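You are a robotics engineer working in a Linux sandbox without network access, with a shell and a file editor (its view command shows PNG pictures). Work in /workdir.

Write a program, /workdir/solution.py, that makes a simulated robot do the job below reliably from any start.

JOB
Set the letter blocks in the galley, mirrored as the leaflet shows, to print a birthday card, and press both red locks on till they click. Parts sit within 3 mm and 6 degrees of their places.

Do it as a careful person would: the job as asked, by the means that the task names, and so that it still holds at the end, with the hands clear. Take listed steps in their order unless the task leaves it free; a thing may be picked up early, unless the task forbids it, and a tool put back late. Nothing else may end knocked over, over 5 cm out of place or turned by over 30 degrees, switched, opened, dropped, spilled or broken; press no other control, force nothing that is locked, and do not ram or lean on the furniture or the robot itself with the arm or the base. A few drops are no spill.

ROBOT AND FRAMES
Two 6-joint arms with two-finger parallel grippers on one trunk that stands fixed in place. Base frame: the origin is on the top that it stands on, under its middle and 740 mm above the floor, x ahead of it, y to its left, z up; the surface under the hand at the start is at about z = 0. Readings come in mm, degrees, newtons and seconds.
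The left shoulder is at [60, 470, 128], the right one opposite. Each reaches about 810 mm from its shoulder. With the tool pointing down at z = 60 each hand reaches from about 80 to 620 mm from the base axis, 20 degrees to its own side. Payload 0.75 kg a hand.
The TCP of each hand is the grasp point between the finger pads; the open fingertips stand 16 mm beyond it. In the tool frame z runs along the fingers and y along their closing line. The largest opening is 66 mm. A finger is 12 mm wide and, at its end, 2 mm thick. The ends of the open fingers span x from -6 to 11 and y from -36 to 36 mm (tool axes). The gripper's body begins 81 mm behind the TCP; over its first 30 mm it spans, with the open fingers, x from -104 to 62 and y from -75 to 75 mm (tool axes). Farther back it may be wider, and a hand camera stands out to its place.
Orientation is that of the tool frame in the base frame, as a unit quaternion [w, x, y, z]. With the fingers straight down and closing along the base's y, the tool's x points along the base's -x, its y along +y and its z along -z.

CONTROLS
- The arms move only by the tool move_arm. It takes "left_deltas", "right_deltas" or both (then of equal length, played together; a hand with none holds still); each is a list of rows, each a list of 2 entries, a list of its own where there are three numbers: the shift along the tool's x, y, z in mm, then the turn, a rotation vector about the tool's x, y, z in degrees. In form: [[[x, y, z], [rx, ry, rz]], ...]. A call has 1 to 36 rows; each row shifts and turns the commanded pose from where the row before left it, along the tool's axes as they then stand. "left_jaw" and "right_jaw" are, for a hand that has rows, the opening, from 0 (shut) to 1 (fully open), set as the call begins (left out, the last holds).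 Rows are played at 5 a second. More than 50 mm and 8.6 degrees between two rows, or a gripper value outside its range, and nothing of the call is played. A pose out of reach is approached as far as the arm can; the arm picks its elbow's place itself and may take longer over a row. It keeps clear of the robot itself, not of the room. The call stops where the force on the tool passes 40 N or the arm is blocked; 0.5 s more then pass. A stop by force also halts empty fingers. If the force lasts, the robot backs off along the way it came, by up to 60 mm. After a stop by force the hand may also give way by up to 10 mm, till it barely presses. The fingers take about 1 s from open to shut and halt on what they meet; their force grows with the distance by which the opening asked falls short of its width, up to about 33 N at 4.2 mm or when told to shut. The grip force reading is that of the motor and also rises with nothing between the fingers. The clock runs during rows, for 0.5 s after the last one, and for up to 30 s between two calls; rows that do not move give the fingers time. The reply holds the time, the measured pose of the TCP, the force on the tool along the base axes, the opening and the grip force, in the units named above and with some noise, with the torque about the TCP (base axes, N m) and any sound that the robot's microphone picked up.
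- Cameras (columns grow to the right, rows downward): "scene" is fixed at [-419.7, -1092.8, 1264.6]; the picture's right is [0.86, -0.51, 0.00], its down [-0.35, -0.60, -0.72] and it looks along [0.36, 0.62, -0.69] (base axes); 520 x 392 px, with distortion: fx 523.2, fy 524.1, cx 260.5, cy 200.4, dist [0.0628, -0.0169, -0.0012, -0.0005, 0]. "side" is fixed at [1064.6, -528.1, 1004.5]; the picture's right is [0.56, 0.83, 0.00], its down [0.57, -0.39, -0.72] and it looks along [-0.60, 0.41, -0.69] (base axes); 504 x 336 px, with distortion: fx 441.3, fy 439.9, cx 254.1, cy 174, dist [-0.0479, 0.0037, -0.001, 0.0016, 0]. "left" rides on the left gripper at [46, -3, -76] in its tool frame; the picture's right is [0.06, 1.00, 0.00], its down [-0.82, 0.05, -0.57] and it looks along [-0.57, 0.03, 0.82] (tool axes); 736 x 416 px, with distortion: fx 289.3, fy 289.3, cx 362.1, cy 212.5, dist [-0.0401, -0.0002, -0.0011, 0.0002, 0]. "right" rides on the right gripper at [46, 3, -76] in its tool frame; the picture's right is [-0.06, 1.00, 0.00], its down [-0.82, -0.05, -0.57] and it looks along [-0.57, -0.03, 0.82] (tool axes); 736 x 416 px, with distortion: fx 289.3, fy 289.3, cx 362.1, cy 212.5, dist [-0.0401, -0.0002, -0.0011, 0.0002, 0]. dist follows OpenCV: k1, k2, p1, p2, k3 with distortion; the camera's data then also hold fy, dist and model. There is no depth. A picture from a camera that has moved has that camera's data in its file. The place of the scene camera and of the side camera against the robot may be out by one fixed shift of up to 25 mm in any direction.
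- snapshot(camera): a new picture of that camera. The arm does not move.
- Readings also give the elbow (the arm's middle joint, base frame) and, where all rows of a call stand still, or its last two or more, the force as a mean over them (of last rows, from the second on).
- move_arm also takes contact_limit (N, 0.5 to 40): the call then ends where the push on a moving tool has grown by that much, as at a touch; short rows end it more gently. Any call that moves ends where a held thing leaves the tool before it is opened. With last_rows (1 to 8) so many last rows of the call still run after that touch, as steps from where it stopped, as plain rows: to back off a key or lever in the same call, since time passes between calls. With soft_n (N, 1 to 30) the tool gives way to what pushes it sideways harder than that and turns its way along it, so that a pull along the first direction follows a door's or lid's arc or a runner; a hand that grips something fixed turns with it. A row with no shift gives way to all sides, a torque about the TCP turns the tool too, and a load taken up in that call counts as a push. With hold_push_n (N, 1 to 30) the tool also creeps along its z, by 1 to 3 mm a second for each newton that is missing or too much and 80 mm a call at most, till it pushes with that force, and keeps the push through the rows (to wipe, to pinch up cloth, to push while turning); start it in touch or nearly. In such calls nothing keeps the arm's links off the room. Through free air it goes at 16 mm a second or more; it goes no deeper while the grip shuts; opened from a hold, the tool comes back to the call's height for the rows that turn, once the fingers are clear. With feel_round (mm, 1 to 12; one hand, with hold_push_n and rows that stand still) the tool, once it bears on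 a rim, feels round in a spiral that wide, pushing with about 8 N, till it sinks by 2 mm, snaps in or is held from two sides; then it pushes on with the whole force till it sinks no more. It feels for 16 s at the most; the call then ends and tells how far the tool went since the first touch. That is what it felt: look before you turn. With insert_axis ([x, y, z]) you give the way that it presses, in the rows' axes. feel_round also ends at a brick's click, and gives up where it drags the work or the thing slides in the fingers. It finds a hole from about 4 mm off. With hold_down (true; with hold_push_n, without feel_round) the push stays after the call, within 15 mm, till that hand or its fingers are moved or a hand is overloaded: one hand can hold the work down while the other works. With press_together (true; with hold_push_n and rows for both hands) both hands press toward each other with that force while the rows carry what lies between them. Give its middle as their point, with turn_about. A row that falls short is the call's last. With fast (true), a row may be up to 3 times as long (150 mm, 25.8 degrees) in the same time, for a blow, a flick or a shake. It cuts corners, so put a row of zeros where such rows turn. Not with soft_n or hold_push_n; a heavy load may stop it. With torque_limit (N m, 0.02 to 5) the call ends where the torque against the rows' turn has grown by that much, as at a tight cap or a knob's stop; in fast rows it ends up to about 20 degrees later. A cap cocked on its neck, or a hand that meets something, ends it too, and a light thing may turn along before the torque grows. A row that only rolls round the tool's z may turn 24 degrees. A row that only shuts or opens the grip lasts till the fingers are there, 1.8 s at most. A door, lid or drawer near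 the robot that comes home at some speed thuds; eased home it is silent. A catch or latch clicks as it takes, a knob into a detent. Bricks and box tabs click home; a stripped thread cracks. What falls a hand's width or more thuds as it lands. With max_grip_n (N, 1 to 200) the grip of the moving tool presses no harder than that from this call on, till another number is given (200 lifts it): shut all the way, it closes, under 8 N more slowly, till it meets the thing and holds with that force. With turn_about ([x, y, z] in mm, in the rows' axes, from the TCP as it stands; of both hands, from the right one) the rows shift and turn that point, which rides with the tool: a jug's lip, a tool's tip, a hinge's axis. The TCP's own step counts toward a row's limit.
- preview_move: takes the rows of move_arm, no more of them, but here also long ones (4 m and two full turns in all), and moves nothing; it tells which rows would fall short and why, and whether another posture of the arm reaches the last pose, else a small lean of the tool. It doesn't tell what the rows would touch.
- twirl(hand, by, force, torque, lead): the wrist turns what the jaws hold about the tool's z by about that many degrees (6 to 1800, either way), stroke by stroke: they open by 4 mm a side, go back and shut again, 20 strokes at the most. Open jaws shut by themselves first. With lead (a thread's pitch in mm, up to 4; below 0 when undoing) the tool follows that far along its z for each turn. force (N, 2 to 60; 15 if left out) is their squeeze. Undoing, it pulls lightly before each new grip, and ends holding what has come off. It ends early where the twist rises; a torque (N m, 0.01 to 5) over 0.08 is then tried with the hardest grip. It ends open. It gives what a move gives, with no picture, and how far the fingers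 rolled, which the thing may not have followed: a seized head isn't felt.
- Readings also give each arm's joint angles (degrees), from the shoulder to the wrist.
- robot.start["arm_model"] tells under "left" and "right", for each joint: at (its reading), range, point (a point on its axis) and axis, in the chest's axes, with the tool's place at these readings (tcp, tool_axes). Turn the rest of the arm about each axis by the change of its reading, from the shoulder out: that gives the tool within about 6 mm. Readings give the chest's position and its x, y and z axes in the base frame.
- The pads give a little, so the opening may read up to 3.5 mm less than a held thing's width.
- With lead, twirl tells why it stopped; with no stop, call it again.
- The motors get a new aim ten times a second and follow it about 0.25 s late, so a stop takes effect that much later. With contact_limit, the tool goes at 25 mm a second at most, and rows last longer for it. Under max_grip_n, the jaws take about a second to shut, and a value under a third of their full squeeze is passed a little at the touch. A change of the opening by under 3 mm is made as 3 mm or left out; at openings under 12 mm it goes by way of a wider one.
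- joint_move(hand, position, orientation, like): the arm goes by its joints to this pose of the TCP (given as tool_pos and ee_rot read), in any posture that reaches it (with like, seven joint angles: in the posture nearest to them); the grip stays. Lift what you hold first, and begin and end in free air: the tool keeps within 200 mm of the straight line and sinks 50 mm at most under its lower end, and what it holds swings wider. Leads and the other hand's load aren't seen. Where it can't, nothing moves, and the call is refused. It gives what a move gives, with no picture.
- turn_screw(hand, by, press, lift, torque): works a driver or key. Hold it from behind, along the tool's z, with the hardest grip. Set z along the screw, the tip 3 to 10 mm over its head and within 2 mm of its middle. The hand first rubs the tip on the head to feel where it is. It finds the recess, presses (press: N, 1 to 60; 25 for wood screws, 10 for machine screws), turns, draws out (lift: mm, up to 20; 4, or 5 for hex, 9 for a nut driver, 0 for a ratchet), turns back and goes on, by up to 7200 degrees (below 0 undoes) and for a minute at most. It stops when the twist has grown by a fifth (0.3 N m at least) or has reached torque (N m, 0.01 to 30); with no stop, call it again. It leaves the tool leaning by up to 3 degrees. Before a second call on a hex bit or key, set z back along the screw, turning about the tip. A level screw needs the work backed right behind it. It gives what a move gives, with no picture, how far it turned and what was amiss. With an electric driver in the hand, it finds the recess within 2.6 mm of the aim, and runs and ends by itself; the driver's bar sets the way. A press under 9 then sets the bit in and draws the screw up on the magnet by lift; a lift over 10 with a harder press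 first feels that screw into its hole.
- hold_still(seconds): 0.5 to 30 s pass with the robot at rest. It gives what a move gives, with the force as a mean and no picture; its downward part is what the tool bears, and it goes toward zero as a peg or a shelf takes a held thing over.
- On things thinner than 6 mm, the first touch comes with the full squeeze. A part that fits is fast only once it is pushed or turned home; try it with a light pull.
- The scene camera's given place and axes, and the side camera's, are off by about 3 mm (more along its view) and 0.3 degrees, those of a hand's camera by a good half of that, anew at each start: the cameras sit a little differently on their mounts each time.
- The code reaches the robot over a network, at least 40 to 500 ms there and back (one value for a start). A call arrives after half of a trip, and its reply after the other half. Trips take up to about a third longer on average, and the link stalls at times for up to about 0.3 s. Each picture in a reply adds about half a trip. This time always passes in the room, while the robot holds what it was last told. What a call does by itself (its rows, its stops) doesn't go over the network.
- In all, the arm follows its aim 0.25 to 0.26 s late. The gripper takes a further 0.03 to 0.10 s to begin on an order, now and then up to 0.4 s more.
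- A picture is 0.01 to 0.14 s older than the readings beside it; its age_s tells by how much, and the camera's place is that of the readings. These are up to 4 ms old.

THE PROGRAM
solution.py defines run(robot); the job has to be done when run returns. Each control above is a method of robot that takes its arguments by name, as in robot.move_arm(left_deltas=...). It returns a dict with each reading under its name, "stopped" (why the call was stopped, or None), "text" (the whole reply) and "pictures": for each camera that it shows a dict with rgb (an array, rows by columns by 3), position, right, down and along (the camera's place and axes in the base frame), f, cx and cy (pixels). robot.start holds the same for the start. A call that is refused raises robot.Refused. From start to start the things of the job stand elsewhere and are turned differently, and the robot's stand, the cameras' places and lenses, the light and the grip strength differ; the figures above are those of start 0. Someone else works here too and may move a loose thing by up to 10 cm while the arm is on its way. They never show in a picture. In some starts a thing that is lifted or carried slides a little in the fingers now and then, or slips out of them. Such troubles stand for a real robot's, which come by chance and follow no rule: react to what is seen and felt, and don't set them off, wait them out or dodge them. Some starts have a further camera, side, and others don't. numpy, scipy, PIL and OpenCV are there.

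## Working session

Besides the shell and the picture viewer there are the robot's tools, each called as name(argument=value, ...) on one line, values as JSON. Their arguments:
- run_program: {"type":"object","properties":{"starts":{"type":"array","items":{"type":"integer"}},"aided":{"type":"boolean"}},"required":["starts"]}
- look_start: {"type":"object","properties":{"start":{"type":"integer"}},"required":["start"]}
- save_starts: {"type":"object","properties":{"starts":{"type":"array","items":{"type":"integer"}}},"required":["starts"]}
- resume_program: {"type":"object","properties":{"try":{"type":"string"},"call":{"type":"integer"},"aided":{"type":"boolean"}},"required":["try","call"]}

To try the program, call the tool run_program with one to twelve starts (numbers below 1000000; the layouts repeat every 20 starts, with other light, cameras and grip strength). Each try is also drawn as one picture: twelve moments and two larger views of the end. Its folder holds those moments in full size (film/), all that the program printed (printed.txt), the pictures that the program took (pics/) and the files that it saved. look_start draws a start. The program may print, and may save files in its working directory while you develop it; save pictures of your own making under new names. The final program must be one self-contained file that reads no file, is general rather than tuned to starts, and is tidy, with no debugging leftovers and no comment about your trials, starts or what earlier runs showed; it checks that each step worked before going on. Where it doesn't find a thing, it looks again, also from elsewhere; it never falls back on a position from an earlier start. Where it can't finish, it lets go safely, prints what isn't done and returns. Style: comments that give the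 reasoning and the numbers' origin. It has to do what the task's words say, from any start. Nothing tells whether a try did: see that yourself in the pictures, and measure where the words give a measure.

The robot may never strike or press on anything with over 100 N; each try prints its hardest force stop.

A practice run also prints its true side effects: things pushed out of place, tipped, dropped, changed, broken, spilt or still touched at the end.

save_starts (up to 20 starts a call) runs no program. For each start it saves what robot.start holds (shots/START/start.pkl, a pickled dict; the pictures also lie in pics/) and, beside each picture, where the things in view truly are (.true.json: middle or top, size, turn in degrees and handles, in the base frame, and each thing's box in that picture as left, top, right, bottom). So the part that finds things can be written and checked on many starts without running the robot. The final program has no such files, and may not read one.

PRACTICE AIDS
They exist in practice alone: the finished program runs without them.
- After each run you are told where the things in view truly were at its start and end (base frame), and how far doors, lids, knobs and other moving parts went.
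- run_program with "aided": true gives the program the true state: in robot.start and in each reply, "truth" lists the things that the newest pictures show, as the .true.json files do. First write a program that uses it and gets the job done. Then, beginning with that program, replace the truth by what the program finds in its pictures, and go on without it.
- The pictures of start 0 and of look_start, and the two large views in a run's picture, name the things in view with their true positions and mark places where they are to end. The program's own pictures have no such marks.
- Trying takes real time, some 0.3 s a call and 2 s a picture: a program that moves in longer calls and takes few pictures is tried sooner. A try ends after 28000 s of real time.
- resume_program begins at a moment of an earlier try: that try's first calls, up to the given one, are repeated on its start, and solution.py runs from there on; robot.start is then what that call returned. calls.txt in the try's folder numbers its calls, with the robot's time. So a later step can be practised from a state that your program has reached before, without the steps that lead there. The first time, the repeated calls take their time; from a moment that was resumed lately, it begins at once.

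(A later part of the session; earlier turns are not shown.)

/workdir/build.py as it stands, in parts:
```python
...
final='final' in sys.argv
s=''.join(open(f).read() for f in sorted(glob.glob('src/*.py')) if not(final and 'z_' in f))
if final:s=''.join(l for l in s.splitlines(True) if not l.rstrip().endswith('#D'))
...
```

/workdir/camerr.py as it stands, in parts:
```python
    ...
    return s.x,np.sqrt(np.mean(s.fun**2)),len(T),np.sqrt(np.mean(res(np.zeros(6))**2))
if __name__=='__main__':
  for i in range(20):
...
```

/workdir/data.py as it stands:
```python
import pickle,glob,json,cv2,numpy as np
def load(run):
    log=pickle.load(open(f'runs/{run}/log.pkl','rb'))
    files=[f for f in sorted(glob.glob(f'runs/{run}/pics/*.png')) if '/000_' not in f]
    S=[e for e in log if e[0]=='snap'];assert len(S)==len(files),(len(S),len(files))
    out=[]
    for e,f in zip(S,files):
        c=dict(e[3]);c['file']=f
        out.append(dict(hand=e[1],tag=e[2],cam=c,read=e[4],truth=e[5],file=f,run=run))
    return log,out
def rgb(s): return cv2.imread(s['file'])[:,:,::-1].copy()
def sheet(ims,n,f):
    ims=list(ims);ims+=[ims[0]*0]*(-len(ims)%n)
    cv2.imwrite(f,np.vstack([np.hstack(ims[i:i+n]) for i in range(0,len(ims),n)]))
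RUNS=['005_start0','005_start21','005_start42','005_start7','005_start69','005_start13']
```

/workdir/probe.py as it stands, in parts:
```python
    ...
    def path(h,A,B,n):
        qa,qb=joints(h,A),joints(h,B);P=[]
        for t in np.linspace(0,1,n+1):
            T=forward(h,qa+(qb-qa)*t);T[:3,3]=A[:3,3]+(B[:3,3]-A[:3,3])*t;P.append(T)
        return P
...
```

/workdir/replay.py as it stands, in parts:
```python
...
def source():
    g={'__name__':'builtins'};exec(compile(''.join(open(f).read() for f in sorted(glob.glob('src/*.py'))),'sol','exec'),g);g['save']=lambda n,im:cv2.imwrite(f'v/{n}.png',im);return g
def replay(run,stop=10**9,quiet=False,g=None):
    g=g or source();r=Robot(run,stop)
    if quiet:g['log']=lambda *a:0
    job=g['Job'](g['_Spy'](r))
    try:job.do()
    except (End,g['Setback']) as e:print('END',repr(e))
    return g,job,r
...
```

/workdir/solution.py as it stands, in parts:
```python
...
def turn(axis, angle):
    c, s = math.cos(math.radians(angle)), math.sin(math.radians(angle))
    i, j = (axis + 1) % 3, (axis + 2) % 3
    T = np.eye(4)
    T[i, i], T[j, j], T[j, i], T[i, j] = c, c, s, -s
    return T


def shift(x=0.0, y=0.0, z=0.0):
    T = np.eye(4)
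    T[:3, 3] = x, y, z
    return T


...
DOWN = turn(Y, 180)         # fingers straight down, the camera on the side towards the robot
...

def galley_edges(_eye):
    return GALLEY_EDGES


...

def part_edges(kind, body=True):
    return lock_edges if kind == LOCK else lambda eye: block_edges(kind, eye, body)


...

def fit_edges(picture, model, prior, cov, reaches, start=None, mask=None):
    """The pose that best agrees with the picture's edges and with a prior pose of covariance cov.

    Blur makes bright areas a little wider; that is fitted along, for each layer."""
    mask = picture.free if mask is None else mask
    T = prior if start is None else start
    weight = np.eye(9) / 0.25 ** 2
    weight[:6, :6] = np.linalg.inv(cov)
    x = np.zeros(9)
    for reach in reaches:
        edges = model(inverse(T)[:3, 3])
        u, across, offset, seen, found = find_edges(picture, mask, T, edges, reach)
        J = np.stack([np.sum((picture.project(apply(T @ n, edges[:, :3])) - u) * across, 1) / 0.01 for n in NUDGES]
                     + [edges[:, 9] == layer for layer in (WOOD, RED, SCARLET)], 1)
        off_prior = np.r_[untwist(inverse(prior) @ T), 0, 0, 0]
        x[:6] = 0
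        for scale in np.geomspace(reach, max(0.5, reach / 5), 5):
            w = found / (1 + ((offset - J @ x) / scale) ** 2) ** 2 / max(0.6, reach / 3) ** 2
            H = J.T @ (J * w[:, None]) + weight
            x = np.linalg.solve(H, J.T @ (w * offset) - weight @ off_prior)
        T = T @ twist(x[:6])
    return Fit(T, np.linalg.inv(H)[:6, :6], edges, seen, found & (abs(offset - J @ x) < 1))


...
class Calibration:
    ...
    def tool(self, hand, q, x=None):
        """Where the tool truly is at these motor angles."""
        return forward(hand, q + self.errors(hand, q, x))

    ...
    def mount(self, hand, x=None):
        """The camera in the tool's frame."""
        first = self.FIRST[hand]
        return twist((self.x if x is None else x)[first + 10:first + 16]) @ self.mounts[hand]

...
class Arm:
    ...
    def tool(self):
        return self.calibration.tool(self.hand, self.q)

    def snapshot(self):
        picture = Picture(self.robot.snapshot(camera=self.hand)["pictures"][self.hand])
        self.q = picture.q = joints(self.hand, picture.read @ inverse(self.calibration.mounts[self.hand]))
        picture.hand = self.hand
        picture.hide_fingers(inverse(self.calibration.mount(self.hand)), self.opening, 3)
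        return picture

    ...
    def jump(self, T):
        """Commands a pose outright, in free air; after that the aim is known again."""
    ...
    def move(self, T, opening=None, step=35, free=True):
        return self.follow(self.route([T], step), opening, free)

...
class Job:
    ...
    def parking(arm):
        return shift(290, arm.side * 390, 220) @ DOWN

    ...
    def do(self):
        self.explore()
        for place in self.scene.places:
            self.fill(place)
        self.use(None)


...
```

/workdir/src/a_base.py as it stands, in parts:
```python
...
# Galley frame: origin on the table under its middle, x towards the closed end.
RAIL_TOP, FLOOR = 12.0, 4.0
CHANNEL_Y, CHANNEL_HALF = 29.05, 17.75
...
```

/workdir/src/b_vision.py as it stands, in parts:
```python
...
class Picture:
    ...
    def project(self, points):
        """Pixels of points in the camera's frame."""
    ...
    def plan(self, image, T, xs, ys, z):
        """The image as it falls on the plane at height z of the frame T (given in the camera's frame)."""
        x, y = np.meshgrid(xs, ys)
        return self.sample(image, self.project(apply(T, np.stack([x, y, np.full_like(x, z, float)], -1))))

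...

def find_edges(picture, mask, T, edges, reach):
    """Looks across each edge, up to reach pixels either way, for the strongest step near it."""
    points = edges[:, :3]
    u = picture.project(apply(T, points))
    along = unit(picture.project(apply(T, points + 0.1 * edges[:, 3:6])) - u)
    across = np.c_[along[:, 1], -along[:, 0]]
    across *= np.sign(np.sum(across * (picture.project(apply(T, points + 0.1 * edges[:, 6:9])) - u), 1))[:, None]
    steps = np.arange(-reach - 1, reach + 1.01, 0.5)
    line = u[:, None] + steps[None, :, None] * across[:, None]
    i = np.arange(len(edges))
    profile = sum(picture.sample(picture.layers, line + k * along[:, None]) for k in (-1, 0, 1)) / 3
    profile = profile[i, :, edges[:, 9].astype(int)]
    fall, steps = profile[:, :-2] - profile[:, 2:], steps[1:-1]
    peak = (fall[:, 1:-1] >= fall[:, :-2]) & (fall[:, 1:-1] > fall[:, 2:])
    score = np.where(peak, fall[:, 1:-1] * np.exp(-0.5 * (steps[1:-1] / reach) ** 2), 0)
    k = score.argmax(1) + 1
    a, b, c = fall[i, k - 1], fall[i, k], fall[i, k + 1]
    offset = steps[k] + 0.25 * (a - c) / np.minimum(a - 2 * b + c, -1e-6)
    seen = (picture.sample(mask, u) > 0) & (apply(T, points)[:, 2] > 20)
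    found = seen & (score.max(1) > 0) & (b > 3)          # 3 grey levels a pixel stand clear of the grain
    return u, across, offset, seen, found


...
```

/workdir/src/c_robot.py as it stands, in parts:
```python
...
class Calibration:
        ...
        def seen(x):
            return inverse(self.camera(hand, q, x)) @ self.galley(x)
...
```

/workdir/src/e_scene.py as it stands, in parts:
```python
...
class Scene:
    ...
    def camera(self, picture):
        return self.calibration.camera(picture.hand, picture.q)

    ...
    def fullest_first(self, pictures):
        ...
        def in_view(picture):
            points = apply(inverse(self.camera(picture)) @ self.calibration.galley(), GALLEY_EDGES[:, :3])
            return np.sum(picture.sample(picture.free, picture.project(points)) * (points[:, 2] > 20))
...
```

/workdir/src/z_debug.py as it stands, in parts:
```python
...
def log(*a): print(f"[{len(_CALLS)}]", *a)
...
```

View /workdir/v/a.png

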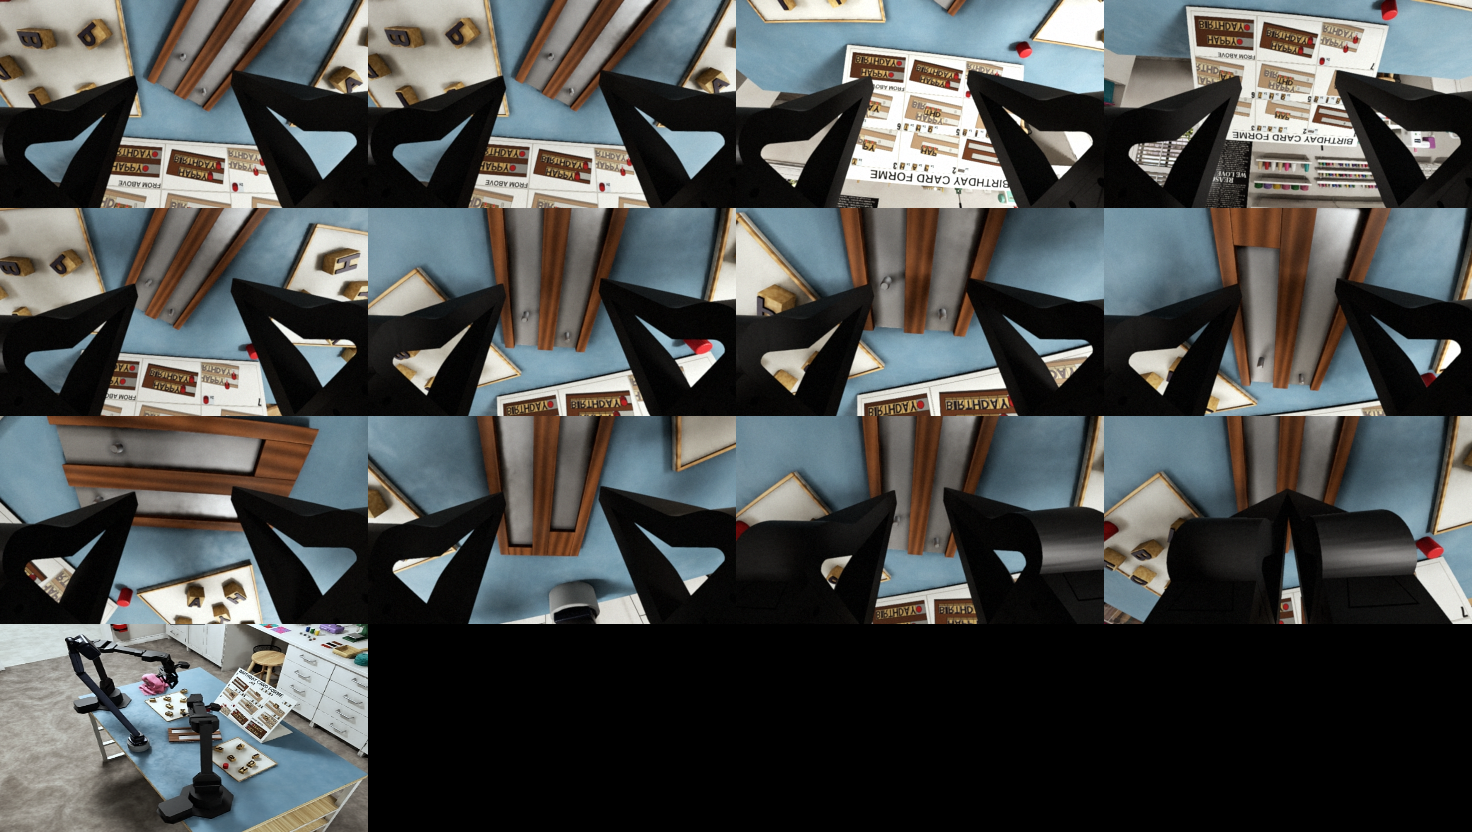

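```bash
cd /workdir; cat > /tmp/p.py <<'E'
from replay import *
import numpy as np
g,job,r=replay('008_start0',104,True)
c=job.calibration
print(repr(c.x.round(2).tolist()))
import json
d=json.load(open('runs/008_start0/pics/091_right.json'));d['rgb']=cv2.imread('runs/008_start0/pics/091_right.png')[:,:,::-1]
p=g['Picture'](d);q=g['joints']('right',p.read@g['inverse'](c.mounts['right']));C=c.camera('right',q)
for u in [(245,1075-832),(350,1078-832),(345,1122-832),(300,1100-832)]:
    v=cv2.undistortPoints(np.float64([[u]]),p.lens,p.dist)[0,0];v=C[:3,:3]@np.r_[v,1];o=C[:3,3];a,b,cc=job.planner.leaflet
    t=(a+b*o[1]+cc*o[2]-o[0])/(v[0]-b*v[1]-cc*v[2]);print(o+t*v)
E
PYTHONPATH=. python3 /tmp/p.py
```

```text
Traceback (most recent call last):
  File "/tmp/p.py", line 1, in <module>
    from replay import *
  File "/workdir/replay.py", line 2, in <module>
    import pickle,glob,cv2,sys,os
ModuleNotFoundError: No module named 'cv2'
```

```bash
cd /workdir; echo $PYTHONPATH; cp /tmp/p.py p.py; python3 p.py
```

```text
END End('104 preview_move')
[-2.19, -0.99, -0.38, 4.98, -1.75, 2.45, -0.02, -0.08, -0.2, 0.77, 1.0, 0.1, -1.01, -0.02, -0.13, 0.01, -0.84, -0.66, -0.32, 1.09, 1.04, -7.86, -0.14, -0.15, -0.25, 0.92, -0.74, -1.22, 1.01, 0.06, -0.1, -0.05, 269.46, -49.4, 153.2]
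[ 505.59 -257.73   28.8 ]
[ 505.2  -132.96   23.55]
[ 531.71 -135.8    69.44]
[ 519.7  -189.3    50.65]
```

```bash
cd /workdir; cat > /tmp/probe3.py <<'E'

def run(robot):
    job=Job(robot);c=job.calibration
    c.x=np.array([-2.19, -0.99, -0.38, 4.98, -1.75, 2.45, -0.02, -0.08, -0.2, 0.77, 1.0, 0.1, -1.01, -0.02, -0.13, 0.01, -0.84, -0.66, -0.32, 1.09, 1.04, -7.86, -0.14, -0.15, -0.25, 0.92, -0.74, -1.22, 1.01, 0.06, -0.1, -0.05, 269.46, -49.4, 153.2])
    for a in job.arms.values():a.jump(job.parking(a))
    a=job.arms['right']
    for (x,y,z),lean in (((380,-195,150),45),((412,-195,112),45),((415,-190,105),50),((415,-70,105),50),((415,40,105),50),((400,40,170),50),((430,-100,190),50)):
        R=turn(Y,-lean)@DOWN
        a.move(shift(x,y,z)@R@shift(-46,0,76));print(a.tool[:3,3]);a.snapshot()
E
cat src/[a-f]*.py > solution.py; echo "log=print" >> solution.py; cat /tmp/probe3.py >> solution.py
```

```text
(no output)
```

run_program(starts=[0], aided=true)

```text
start 0: the program ran to its end; ended at 16 s after 18 calls; force stops 0; side effects: none; picture: runs/009_start0/film.png
truly, at the start (base frame, mm): type galley middle [269.0, -50.0, 10.0], turned 154.0 degrees; letter h block middle [257.0, 177.0, 17.0], turned 24.0 degrees; letter a block middle [329.0, 327.0, 17.0], turned 25.0 degrees; letter p block middle [386.0, -256.0, 17.0], turned 109.0 degrees; letter p block middle [290.0, -224.0, 17.0], turned -146.0 degrees; letter y block middle [298.0, 247.0, 17.0], turned 8.0 degrees; letter b block middle [298.0, -309.0, 17.0], turned 178.0 degrees; letter i block middle [397.0, -350.0, 17.0], turned 94.0 degrees; letter r block middle [457.0, 365.0, 12.0], turned 100.0 degrees; letter t block middle [254.0, 355.0, 17.0], turned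 -114.0 degrees; letter h block middle [289.0, -404.0, 17.0], turned 108.0 degrees; letter d block middle [346.0, -386.0, 17.0], turned 107.0 degrees; letter a block middle [328.0, 160.0, 17.0], turned 150.0 degrees; letter y block middle [394.0, 265.0, 17.0], turned -132.0 degrees; line lock middle [455.0, 114.0, 13.0], turned 52.0 degrees; line lock middle [243.0, -343.0, 18.0], turned 150.0 degrees
truly, at the end (base frame, mm): type galley middle [269.0, -50.0, 10.0], turned 154.0 degrees; letter h block middle [257.0, 177.0, 17.0], turned 24.0 degrees; letter a block middle [329.0, 327.0, 17.0], turned 25.0 degrees; letter p block middle [386.0, -256.0, 17.0], turned 109.0 degrees; letter p block middle [290.0, -224.0, 17.0], turned -146.0 degrees; letter y block middle [298.0, 247.0, 17.0], turned 8.0 degrees; letter b block middle [298.0, -309.0, 17.0], turned 178.0 degrees; letter i block middle [397.0, -350.0, 17.0], turned 94.0 degrees; letter r block middle [457.0, 365.0, 12.0], turned 100.0 degrees; letter t block middle [254.0, 355.0, 17.0], turned -114.0 degrees; letter h block middle [289.0, -404.0, 17.0], turned 108.0 degrees; letter d block middle [346.0, -386.0, 17.0], turned 107.0 degrees; letter a block middle [328.0, 160.0, 17.0], turned 150.0 degrees; letter y block middle [394.0, 265.0, 17.0], turned -132.0 degrees; line lock middle [455.0, 114.0, 13.0], turned 52.0 degrees; line lock middle [243.0, -343.0, 18.0], turned 150.0 degrees
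[ 465.14165533 -194.1070145   130.17479176]
[ 501.4651474  -195.74865485   92.46819856]
[ 503.46185849 -189.36416519   91.37227894]
[499.32992432 -66.47134647  92.24749723]
[502.70883696  41.54319512  91.15476821]
[483.04113613  43.32492387 155.57007595]
[ 520.86645533 -101.04694586  174.18188939]
```

```bash
cd /workdir; python3 - <<'E'
import cv2,glob,numpy as np
from data import sheet
fs=[f for f in sorted(glob.glob(f'runs/009_start0/pics/*.png')) if '/000_' not in f][3:]
print(fs)
sheet([cv2.rotate(cv2.imread(f),cv2.ROTATE_180) for f in fs],2,'v/a.png')
E
```

```text
['runs/009_start0/pics/009_right.png', 'runs/009_start0/pics/011_right.png', 'runs/009_start0/pics/013_right.png', 'runs/009_start0/pics/016_right.png', 'runs/009_start0/pics/018_right.png', 'runs/009_start0/pics/020_right.png']
```

View /workdir/v/a.png

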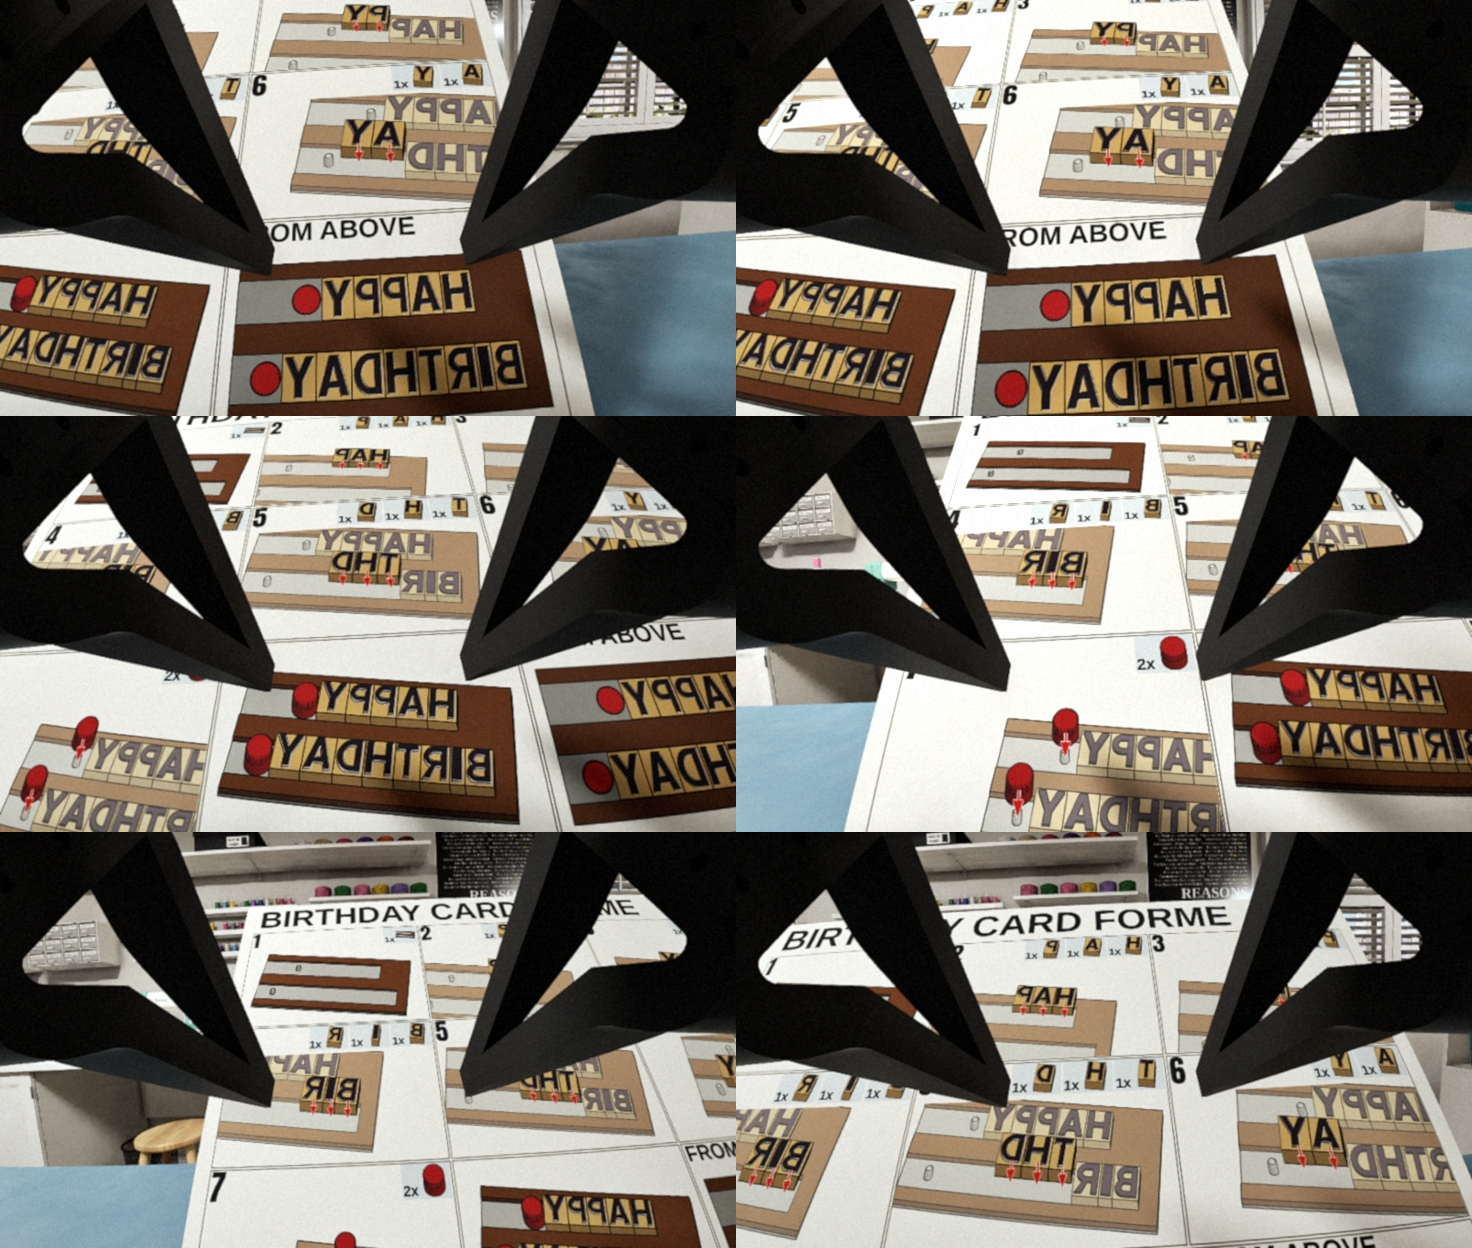

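```bash
cd /workdir; cat > p.py <<'E'
import cv2,json,numpy as np
np.set_printoptions(linewidth=200,suppress=True,precision=2)
out=[]
for f,cs in (('007',None),('009',None),('011',None)):
    try:d=json.load(open(f'runs/009_start0/pics/{f}_right.json'))
    except: print(f);continue
    im=cv2.imread(f'runs/009_start0/pics/{f}_right.png')
    K=np.array([[d['f'],0,d['cx']],[0,d['fy'],d['cy']],[0,0,1]]);K2=K.copy();K2[:2]*=4;K2[1,2]+=80;K2[0,2]-=500
    m=cv2.initUndistortRectifyMap(K,np.array(d['dist']),None,K2,(1700,900),cv2.CV_32FC1)
    u=cv2.rotate(cv2.remap(im,*m,cv2.INTER_CUBIC),cv2.ROTATE_180);cv2.imwrite(f'v/u{f}.png',u)
E
python3 p.py; ls runs/009_start0/pics v
```

```text
runs/009_start0/pics:
000_left.json
000_left.png
000_right.json
000_right.png
000_scene.json
000_scene.png
000_side.json
000_side.png
001_left.json
001_left.png
002_right.json
002_right.png
007_right.json
007_right.png
009_right.json
009_right.png
011_right.json
011_right.png
013_right.json
013_right.png
016_right.json
016_right.png
018_right.json
018_right.png
020_right.json
020_right.png

v:
a.png
b.png
bare.png
sc0.png
sc1.png
u007.png
u009.png
u011.png
up.png
```

View /workdir/v/u009.png

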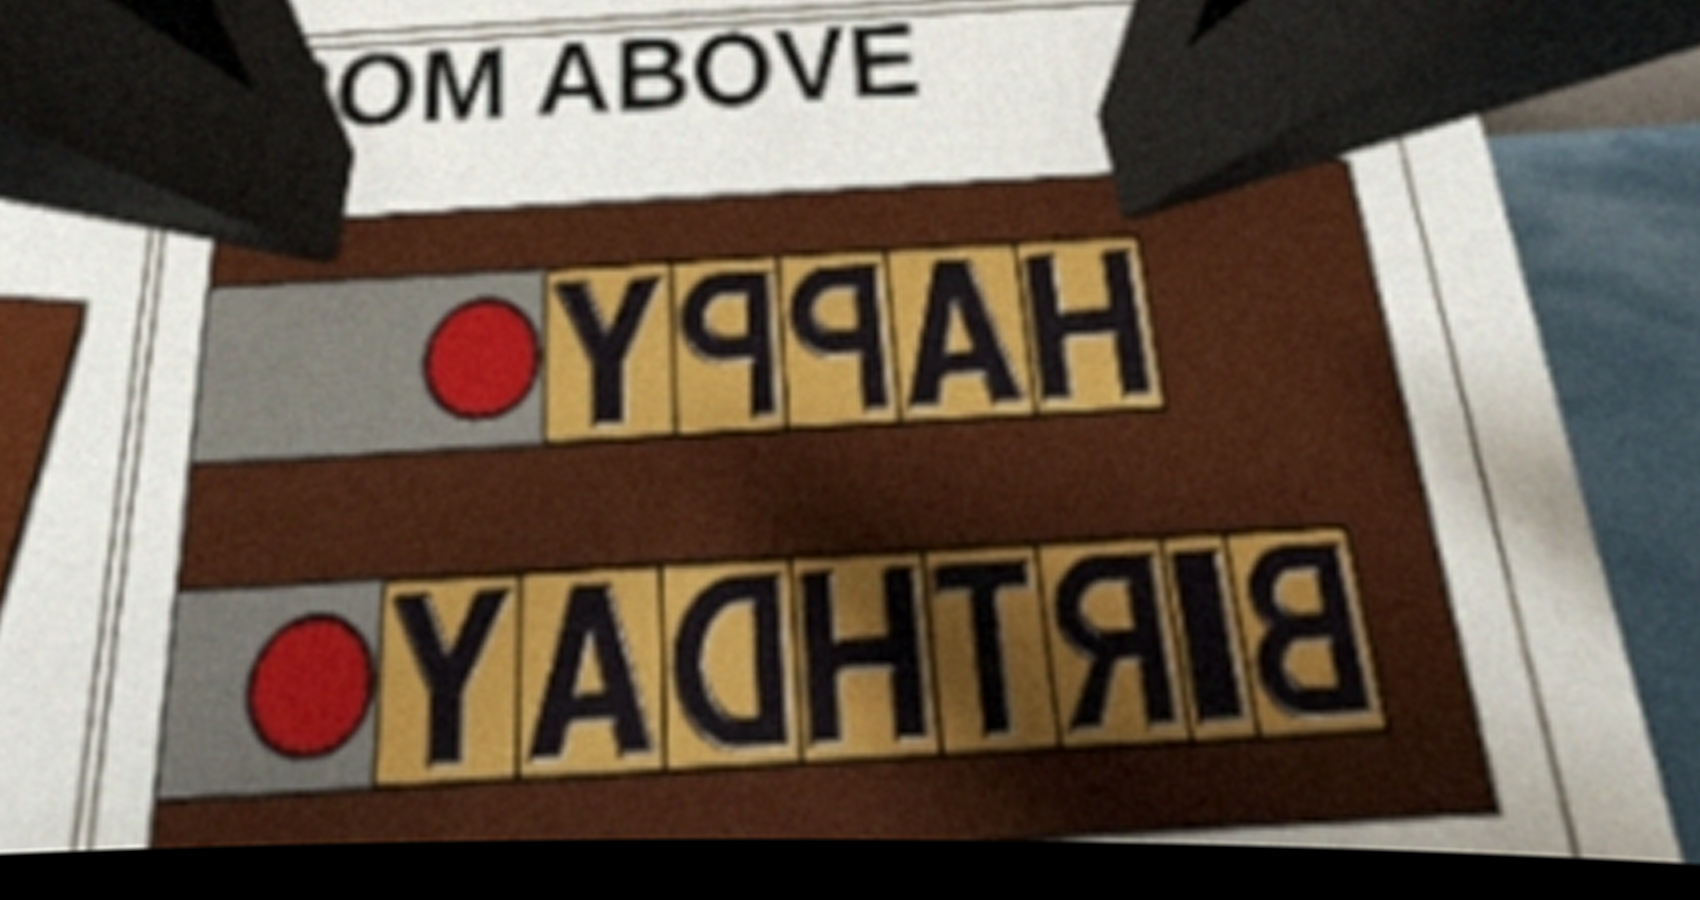

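```bash
cd /workdir; cat > p.py <<'E'
import cv2,json,numpy as np
np.set_printoptions(linewidth=200,suppress=True,precision=2)
u=cv2.imread('v/u009.png');gray=u[...,1].astype(np.float32)
def line(a,b):
    a,b=np.float64(a),np.float64(b);d=(b-a)/np.linalg.norm(b-a);n=np.array([-d[1],d[0]]);P=[]
    for t in np.linspace(.05,.95,60):
        s=np.arange(-12,12.1,.5);p=a+(b-a)*t+s[:,None]*n
        v=cv2.remap(gray,np.float32(p[None,:,0]),np.float32(p[None,:,1]),cv2.INTER_LINEAR)[0];g=np.diff(v)**2
        P.append(a+(b-a)*t+n*np.sum(g*(s[1:]-.25))/g.sum())
    vx,vy,x,y=cv2.fitLine(np.float32(P),cv2.DIST_HUBER,0,.01,.01).ravel();return np.cross([x,y,1],[x+vx,y+vy,1])
L,R,T,B=line((213,240),(152,835)),line((1347,162),(1499,812)),line((347,218),(1108,175)),line((1499,812),(1200,828))
c=[np.cross(a,b) for a,b in((L,T),(R,T),(R,B),(L,B))];c=np.float32([p[:2]/p[2] for p in c]);print(c)
S=6;H=cv2.getPerspectiveTransform(c,np.float32([(0,0),(248,0),(248,120),(0,120)])*S+20)
w=cv2.warpPerspective(u,H,(248*S+40,120*S+40),flags=cv2.INTER_CUBIC);cv2.imwrite('v/a.png',w)
from scipy.signal import find_peaks
for y in (29+15.5,29-15.5,-29+15.5,-29-15.5):
    r=int((60-y)*S+20);v=np.log(w[r-2:r+3,:,2].mean(0)+10);p,_=find_peaks(-cv2.GaussianBlur(v,(0,0),1).ravel(),prominence=.12);x=(p-20)/S-124;print(y,x,np.diff(x))
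red=((w[...,2]>100)&(w[...,1]<60)).astype(np.uint8);n,l,st,ce=cv2.connectedComponentsWithStats(red)
for s,c in zip(st[1:],ce[1:]):
    if s[4]>5000:print((c[0]-20)/S-124,60-(c[1]-20)/S,s[2:4]/S)
E
python3 p.py
```

```text
[[ 212.65  222.47]
 [1349.    159.54]
 [1500.82  814.45]
 [ 142.47  887.68]]
44.5 [-123.    -51.5   -24.33   -1.5    21.5    49.17   56.83   76.33  122.5 ] [71.5  27.17 22.83 23.   27.67  7.67 19.5  46.17]
13.5 [-123.17  -51.5   -24.33   -1.5    21.5    49.33   76.5   122.33] [71.67 27.17 22.83 23.   27.83 27.17 45.83]
-13.5 [-123.17  -82.83  -55.67  -28.17   -2.5    23.5    45.67   70.17   82.83  107.5   122.67] [40.33 27.17 27.5  25.67 26.   22.17 24.5  12.67 24.67 15.17]
-44.5 [-123.17  -82.83  -55.67  -28.17   -2.67   23.67   45.67   70.17   82.83  107.5   112.67  122.67] [40.33 27.17 27.5  25.5  26.33 22.   24.5  12.67 24.67  5.17 10.  ]
-64.25622130054808 28.759998518737962 [21.83 21.67]
-95.64392828664764 -29.16999768500655 [21.33 21.17]
```

View /workdir/v/a.png

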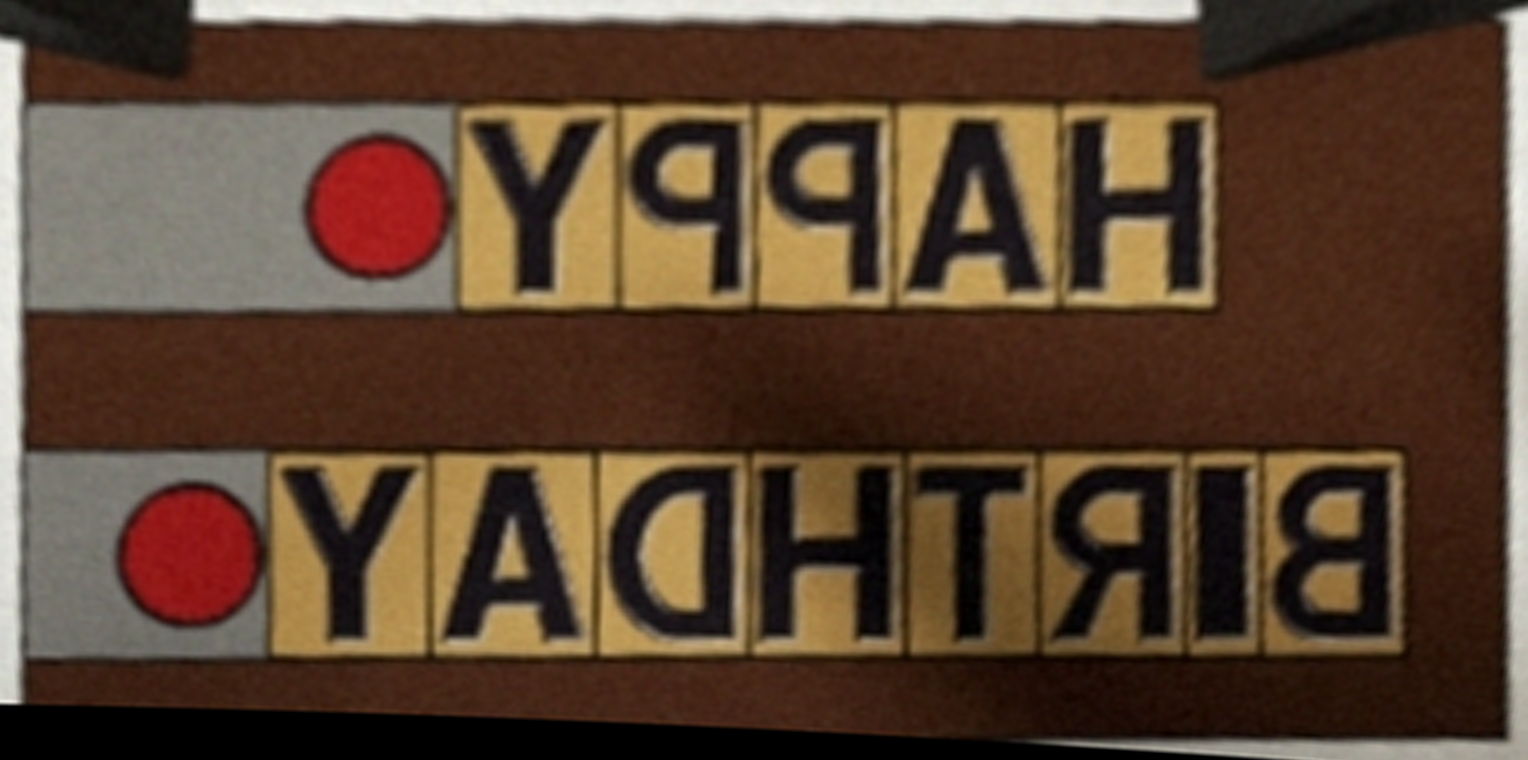

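```bash
cd /workdir; cat > p.py <<'E'
from replay import *
from data import sheet
import numpy as np
g=source();FITS=[]
fg=g['Scene'].fit_galley
def spy(s,p):
    f=fg(s,p)
    if f:FITS.append((p,f))
    return f
g['Scene'].fit_galley=spy
g,job,r=replay('008_start0',104,True,g)
last={id(p):(p,f) for p,f in FITS}
V=[(p,f) for p,f in last.values() if f.seen.sum()>400]
ims=[]
for p,f in V[:12]:
    xs=np.arange(60,130,.2);ys=np.arange(-65,65,.4)
    im=p.plan(p.rgb,f.T,xs,ys,12)[:,:,::-1].copy()
    for x in (75.6,104.6,107.3,124):cv2.line(im,(int((x-60)/.2),0),(int((x-60)/.2),60),(0,255,0),1);cv2.line(im,(int((x-60)/.2),200),(int((x-60)/.2),225),(0,255,0),1)
    cv2.putText(im,str(np.round(g['inverse'](f.T)[:3,3])),(5,315),0,.5,(0,255,255));ims.append(im)
sheet(ims,4,'v/a.png')
E
python3 p.py
```

```text
END End('104 preview_move')
```

View /workdir/v/a.png

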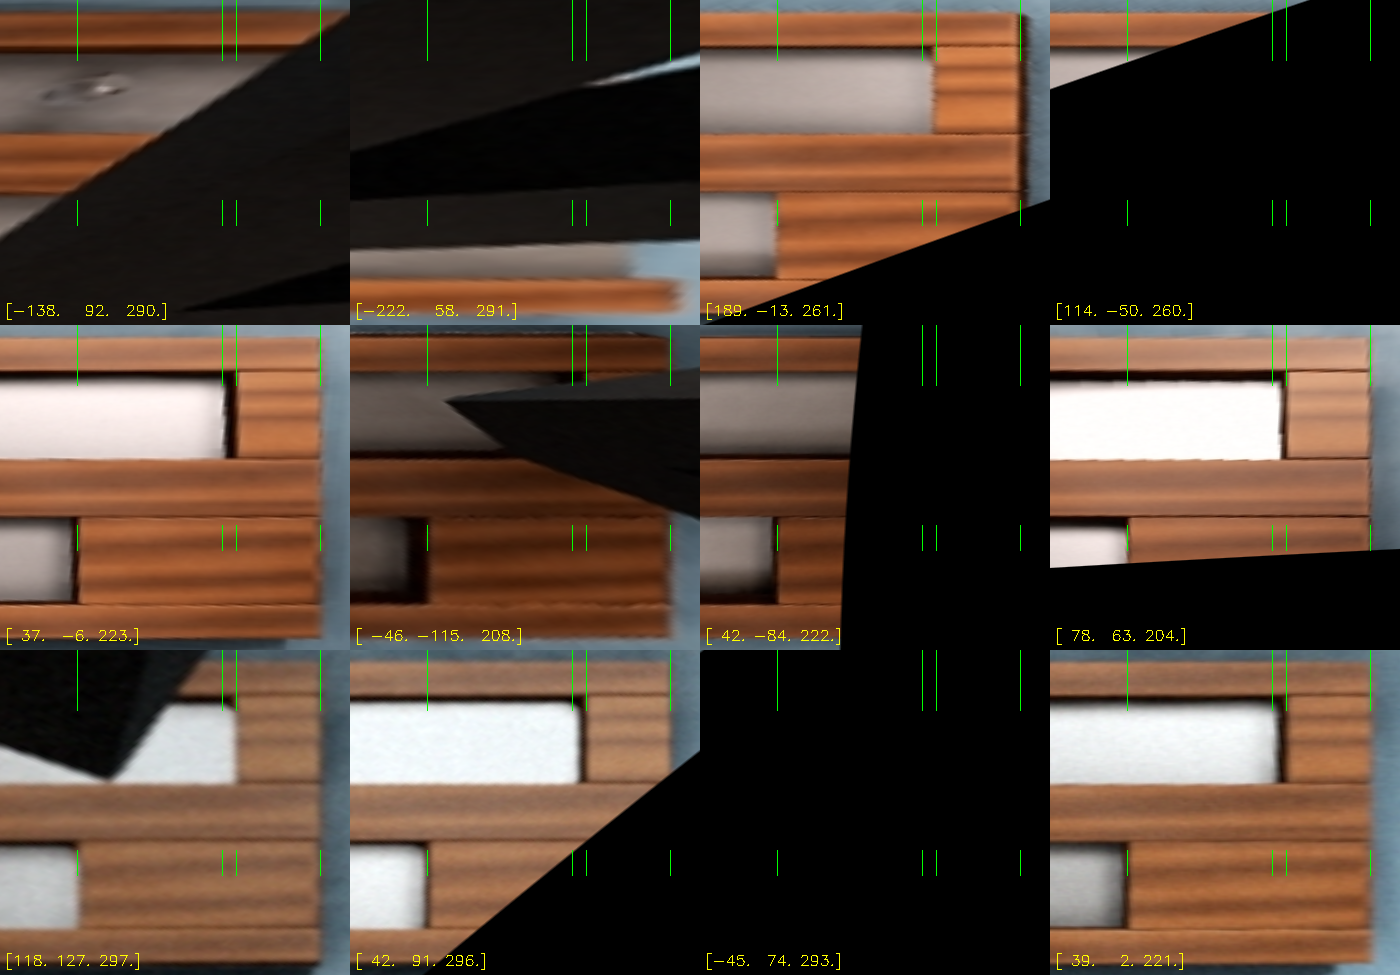

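```bash
cd /workdir; sed -i 's/^RAIL_TOP, FLOOR = 12.0, 4.0/RAIL_TOP, FLOOR = 14.0, 6.0/; s/104\.6/107.3/g' src/a_base.py
cat > p.py <<'E'
from replay import *
from data import sheet
import numpy as np
g=source();FITS=[];HELD=[]
fg=g['Scene'].fit_galley;sh=g['Scene'].see_held
def spy(s,p):
    f=fg(s,p)
    if f:FITS.append((p,f))
    return f
g['Scene'].fit_galley=spy
g,job,r=replay('008_start0',104,False,g)
last={id(p):(p,f) for p,f in FITS}
V=[(p,f) for p,f in last.values() if f.seen.sum()>300]
E=g['GALLEY_EDGES'];seg=np.r_[0,np.cumsum(np.abs(np.diff(E[:,3:6],axis=0)).sum(1)>.1)]
for p,f in V:
    u,ac,off,seen,found=g['find_edges'](p,p.free,f.T,E,2)
    sc=np.sum((p.project(g['apply'](f.T,E[:,:3]+E[:,6:9]))-u)*ac,1)
    print(p.hand[0],' '.join(f'{np.median((off/sc)[found&(seg==k)]):5.2f}' if (found&(seg==k)).sum()>3 else '     ' for k in range(seg.max()+1)),np.round(g['inverse'](f.T)[:3,3]))
print([tuple(E[seg==k][:,:2].mean(0).round(1).tolist()) for k in range(seg.max()+1)])
E
python3 p.py | grep -v "  galley"
```

```text
END End('33 move_arm')
l  0.19        0.29        0.33        0.97        0.23        0.13       [-135.   92.  292.]
l  0.13  1.60  0.09  0.56  0.11        0.51  0.13  0.20        0.16 -0.01 [-222.   58.  293.]
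[(-0.3, -60.0), (124.0, 0.0), (-0.3, 60.0), (-124.6, 53.4), (-24.5, 46.8), (75.6, 29.0), (-24.5, 11.3), (-124.6, 0.0), (-8.7, -11.3), (107.3, -29.1), (-8.6, -46.8), (-124.6, -53.4)]
```

```bash
cd /workdir; cat > replay.py <<'E'
"""replays a logged run with the solution.py that made it; collects every fit"""
import pickle,glob,cv2,sys,os,numpy as np
np.set_printoptions(linewidth=200,suppress=True,precision=2)
class Refused(Exception):pass
class End(BaseException):pass
class Robot:
    Refused=Refused
    def __init__(s,run,stop=10**9):
        s.start,s.calls=pickle.load(open(f'runs/{run}/log.pkl','rb'))[:2];s.i=0;s.stop=stop
        s.files=[f for f in sorted(glob.glob(f'runs/{run}/pics/*.png'),key=lambda f:int(os.path.basename(f).split('_')[0])) if '/000_' not in f];s.k=0
    def __getattr__(s,name):
        def call(**kw):
            if s.i>=min(len(s.calls),s.stop) or s.calls[s.i][0]!=name:raise End(f'{s.i} {name}')
            r=s.calls[s.i][2];s.i+=1
            if isinstance(r,str):raise Refused(r)
            for c in r['pictures'].values():c['rgb']=cv2.imread(s.files[s.k])[:,:,::-1].copy();s.k+=1
            return r
        return call
def source(run=None):
    text=open(f'runs/{run}/solution.py').read() if run else ''.join(open(f).read() for f in sorted(glob.glob('src/*.py')))
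    g={'__name__':'builtins'};exec(compile(text,'sol','exec'),g);g['save']=lambda n,im:cv2.imwrite(f'v/{n}.png',im);return g
def replay(run,stop=10**9,quiet=False,g=None):
    g=g or source(run);r=Robot(run,stop)
    if quiet:g['log']=lambda *a:0
    job=g['Job'](g['_Spy'](r))
    try:job.do()
    except (End,g['Setback']) as e:print('END',repr(e))
    return g,job,r
if __name__=='__main__':replay(sys.argv[1])
E
cat > p.py <<'E'
from replay import *
from data import sheet
o=source('008_start0');FITS=[];HELD=[]
fg=o['Scene'].fit_galley;sh=o['Scene'].see_held
def spy(s,p):
    f=fg(s,p)
    if f:FITS.append((p,f))
    return f
def spy2(s,p):
    ok=sh(s,p);HELD.append((p,s.held.kind,o['inverse'](s.calibration.mount(p.hand))@s.held.T));return ok
o['Scene'].fit_galley=spy;o['Scene'].see_held=spy2
o,job,r=replay('008_start0',300,True,o);g=source()
last={id(p):(p,f) for p,f in FITS}
V=[(p,f) for p,f in last.values() if f.seen.sum()>300]
E=g['GALLEY_EDGES'];seg=np.r_[0,np.cumsum(np.abs(np.diff(E[:,3:6],axis=0)).sum(1)>.1)]
for p,f in V:
    f=g['fit_edges'](p,g['galley_edges'],f.T@g['shift'](z=-2),g['spread'](1,1,1,.3,.3,.3),[4,3,2,2])
    u,ac,off,seen,found=g['find_edges'](p,p.free,f.T,E,2)
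    sc=np.sum((p.project(g['apply'](f.T,E[:,:3]+E[:,6:9]))-u)*ac,1)
    print(p.hand[0],' '.join(f'{np.median((off/sc)[found&(seg==k)]):5.2f}' if (found&(seg==k)).sum()>3 else '     ' for k in range(seg.max()+1)),np.round(g['inverse'](f.T)[:3,3]),round(f.quality,2))
print([tuple(E[seg==k][:,:2].mean(0).round(1).tolist()) for k in range(seg.max()+1)])
ims=[]
for p,k,T in [HELD[i] for i in (0,2,5,8,10,13,16,18,21)]:
    f=g['fit_edges'](p,g['part_edges'](k),T,g['spread'](1,1,1,.7,2,.7),[3,2],mask=np.ones_like(p.free))
    im=cv2.resize(p.rgb[:260,250:480,::-1],None,fx=2.2,fy=2.2,interpolation=cv2.INTER_CUBIC)
    for u,ok in zip(p.project(g['apply'](f.T,f.edges[:,:3])),f.good):cv2.circle(im,tuple(np.int32(((u+.5-(250,0))*2.2-.5).round())),1,(0,255,0) if ok else (0,0,255),-1)
    ims.append(im[60:460])
sheet(ims,3,'v/a.png')
E
python3 p.py
```

```text
END Setback('gave up')
l  0.19        0.31        0.32        0.96        0.22        0.12       [-138.   92.  292.] 0.95
l  0.14  0.80  0.10  0.54  0.13        0.47  0.15  0.20        0.15  0.01 [-221.   57.  294.] 0.89
l  0.15  0.38  0.20  0.44  0.31  0.27  0.19        0.16  0.48  0.15       [189. -13. 263.] 0.96
l  0.10        0.13  0.14  0.02        0.20  0.33  0.66        0.14       [114. -49. 263.] 0.97
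l  0.09  0.11  0.14        0.39 -0.01  0.13        0.07  0.20  0.07       [ 37.  -6. 225.] 0.97
l  0.82  0.09  0.18  0.10  0.10  0.07  0.21  0.12  0.24        0.17       [ -46. -115.  210.] 0.89
l  0.35        0.16        0.05  0.23  0.22  0.12  0.09        0.31  0.07 [ 43. -84. 224.] 0.98
l  0.07  0.10        0.07  0.02  0.05  0.04  0.06  0.07  0.38  0.08  0.10 [ 78.  63. 206.] 1.0
r  0.30  0.14  0.31  0.62  0.39 -0.14  0.16  0.34  0.23  0.08  0.32  0.27 [118. 127. 299.] 1.0
r  0.45  0.16  0.26  0.37  0.21  0.02  0.17  0.29  0.22  0.56  0.37 -0.02 [ 42.  91. 298.] 1.0
r  0.39        0.18  0.27  0.18        0.17  0.24  0.12        0.35  0.13 [-45.  73. 295.] 1.0
r  0.28  0.24  0.31        0.62  0.08  0.14        0.09  0.32  0.24       [ 40.   1. 223.] 0.97
r  0.17  0.52  0.31  0.32 -0.02        0.34        0.67 -0.03  0.24       [-102.  -51.  207.] 0.95
r  0.23        0.29  0.32  0.58        0.19  0.28  0.12        0.20  0.23 [-39.  -1. 223.] 0.97
r  0.30  0.19  0.18  0.24  0.15  0.02  0.09  0.20  0.10  0.26  0.24  0.15 [ 85.  59. 208.] 1.0
r  0.30        0.17  0.12  0.19        0.18       -0.03        0.21       [-138.  261.  299.] 0.95
r  0.56  0.49  0.00        0.17  0.31  0.13        0.03  0.31  0.50       [-56. 291. 301.] 0.96
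r  0.78  0.33  0.58  0.74  0.64  0.32  0.51  0.27  0.41  0.59  0.54       [ 42. 261. 303.] 0.99
r  0.05        0.14  0.47  0.36        0.19  0.16  0.11       -0.05       [ 50.  28. 150.] 0.84
[(-0.3, -60.0), (124.0, 0.0), (-0.3, 60.0), (-124.6, 53.4), (-24.5, 46.8), (75.6, 29.0), (-24.5, 11.3), (-124.6, 0.0), (-8.7, -11.3), (107.3, -29.1), (-8.6, -46.8), (-124.6, -53.4)]
```

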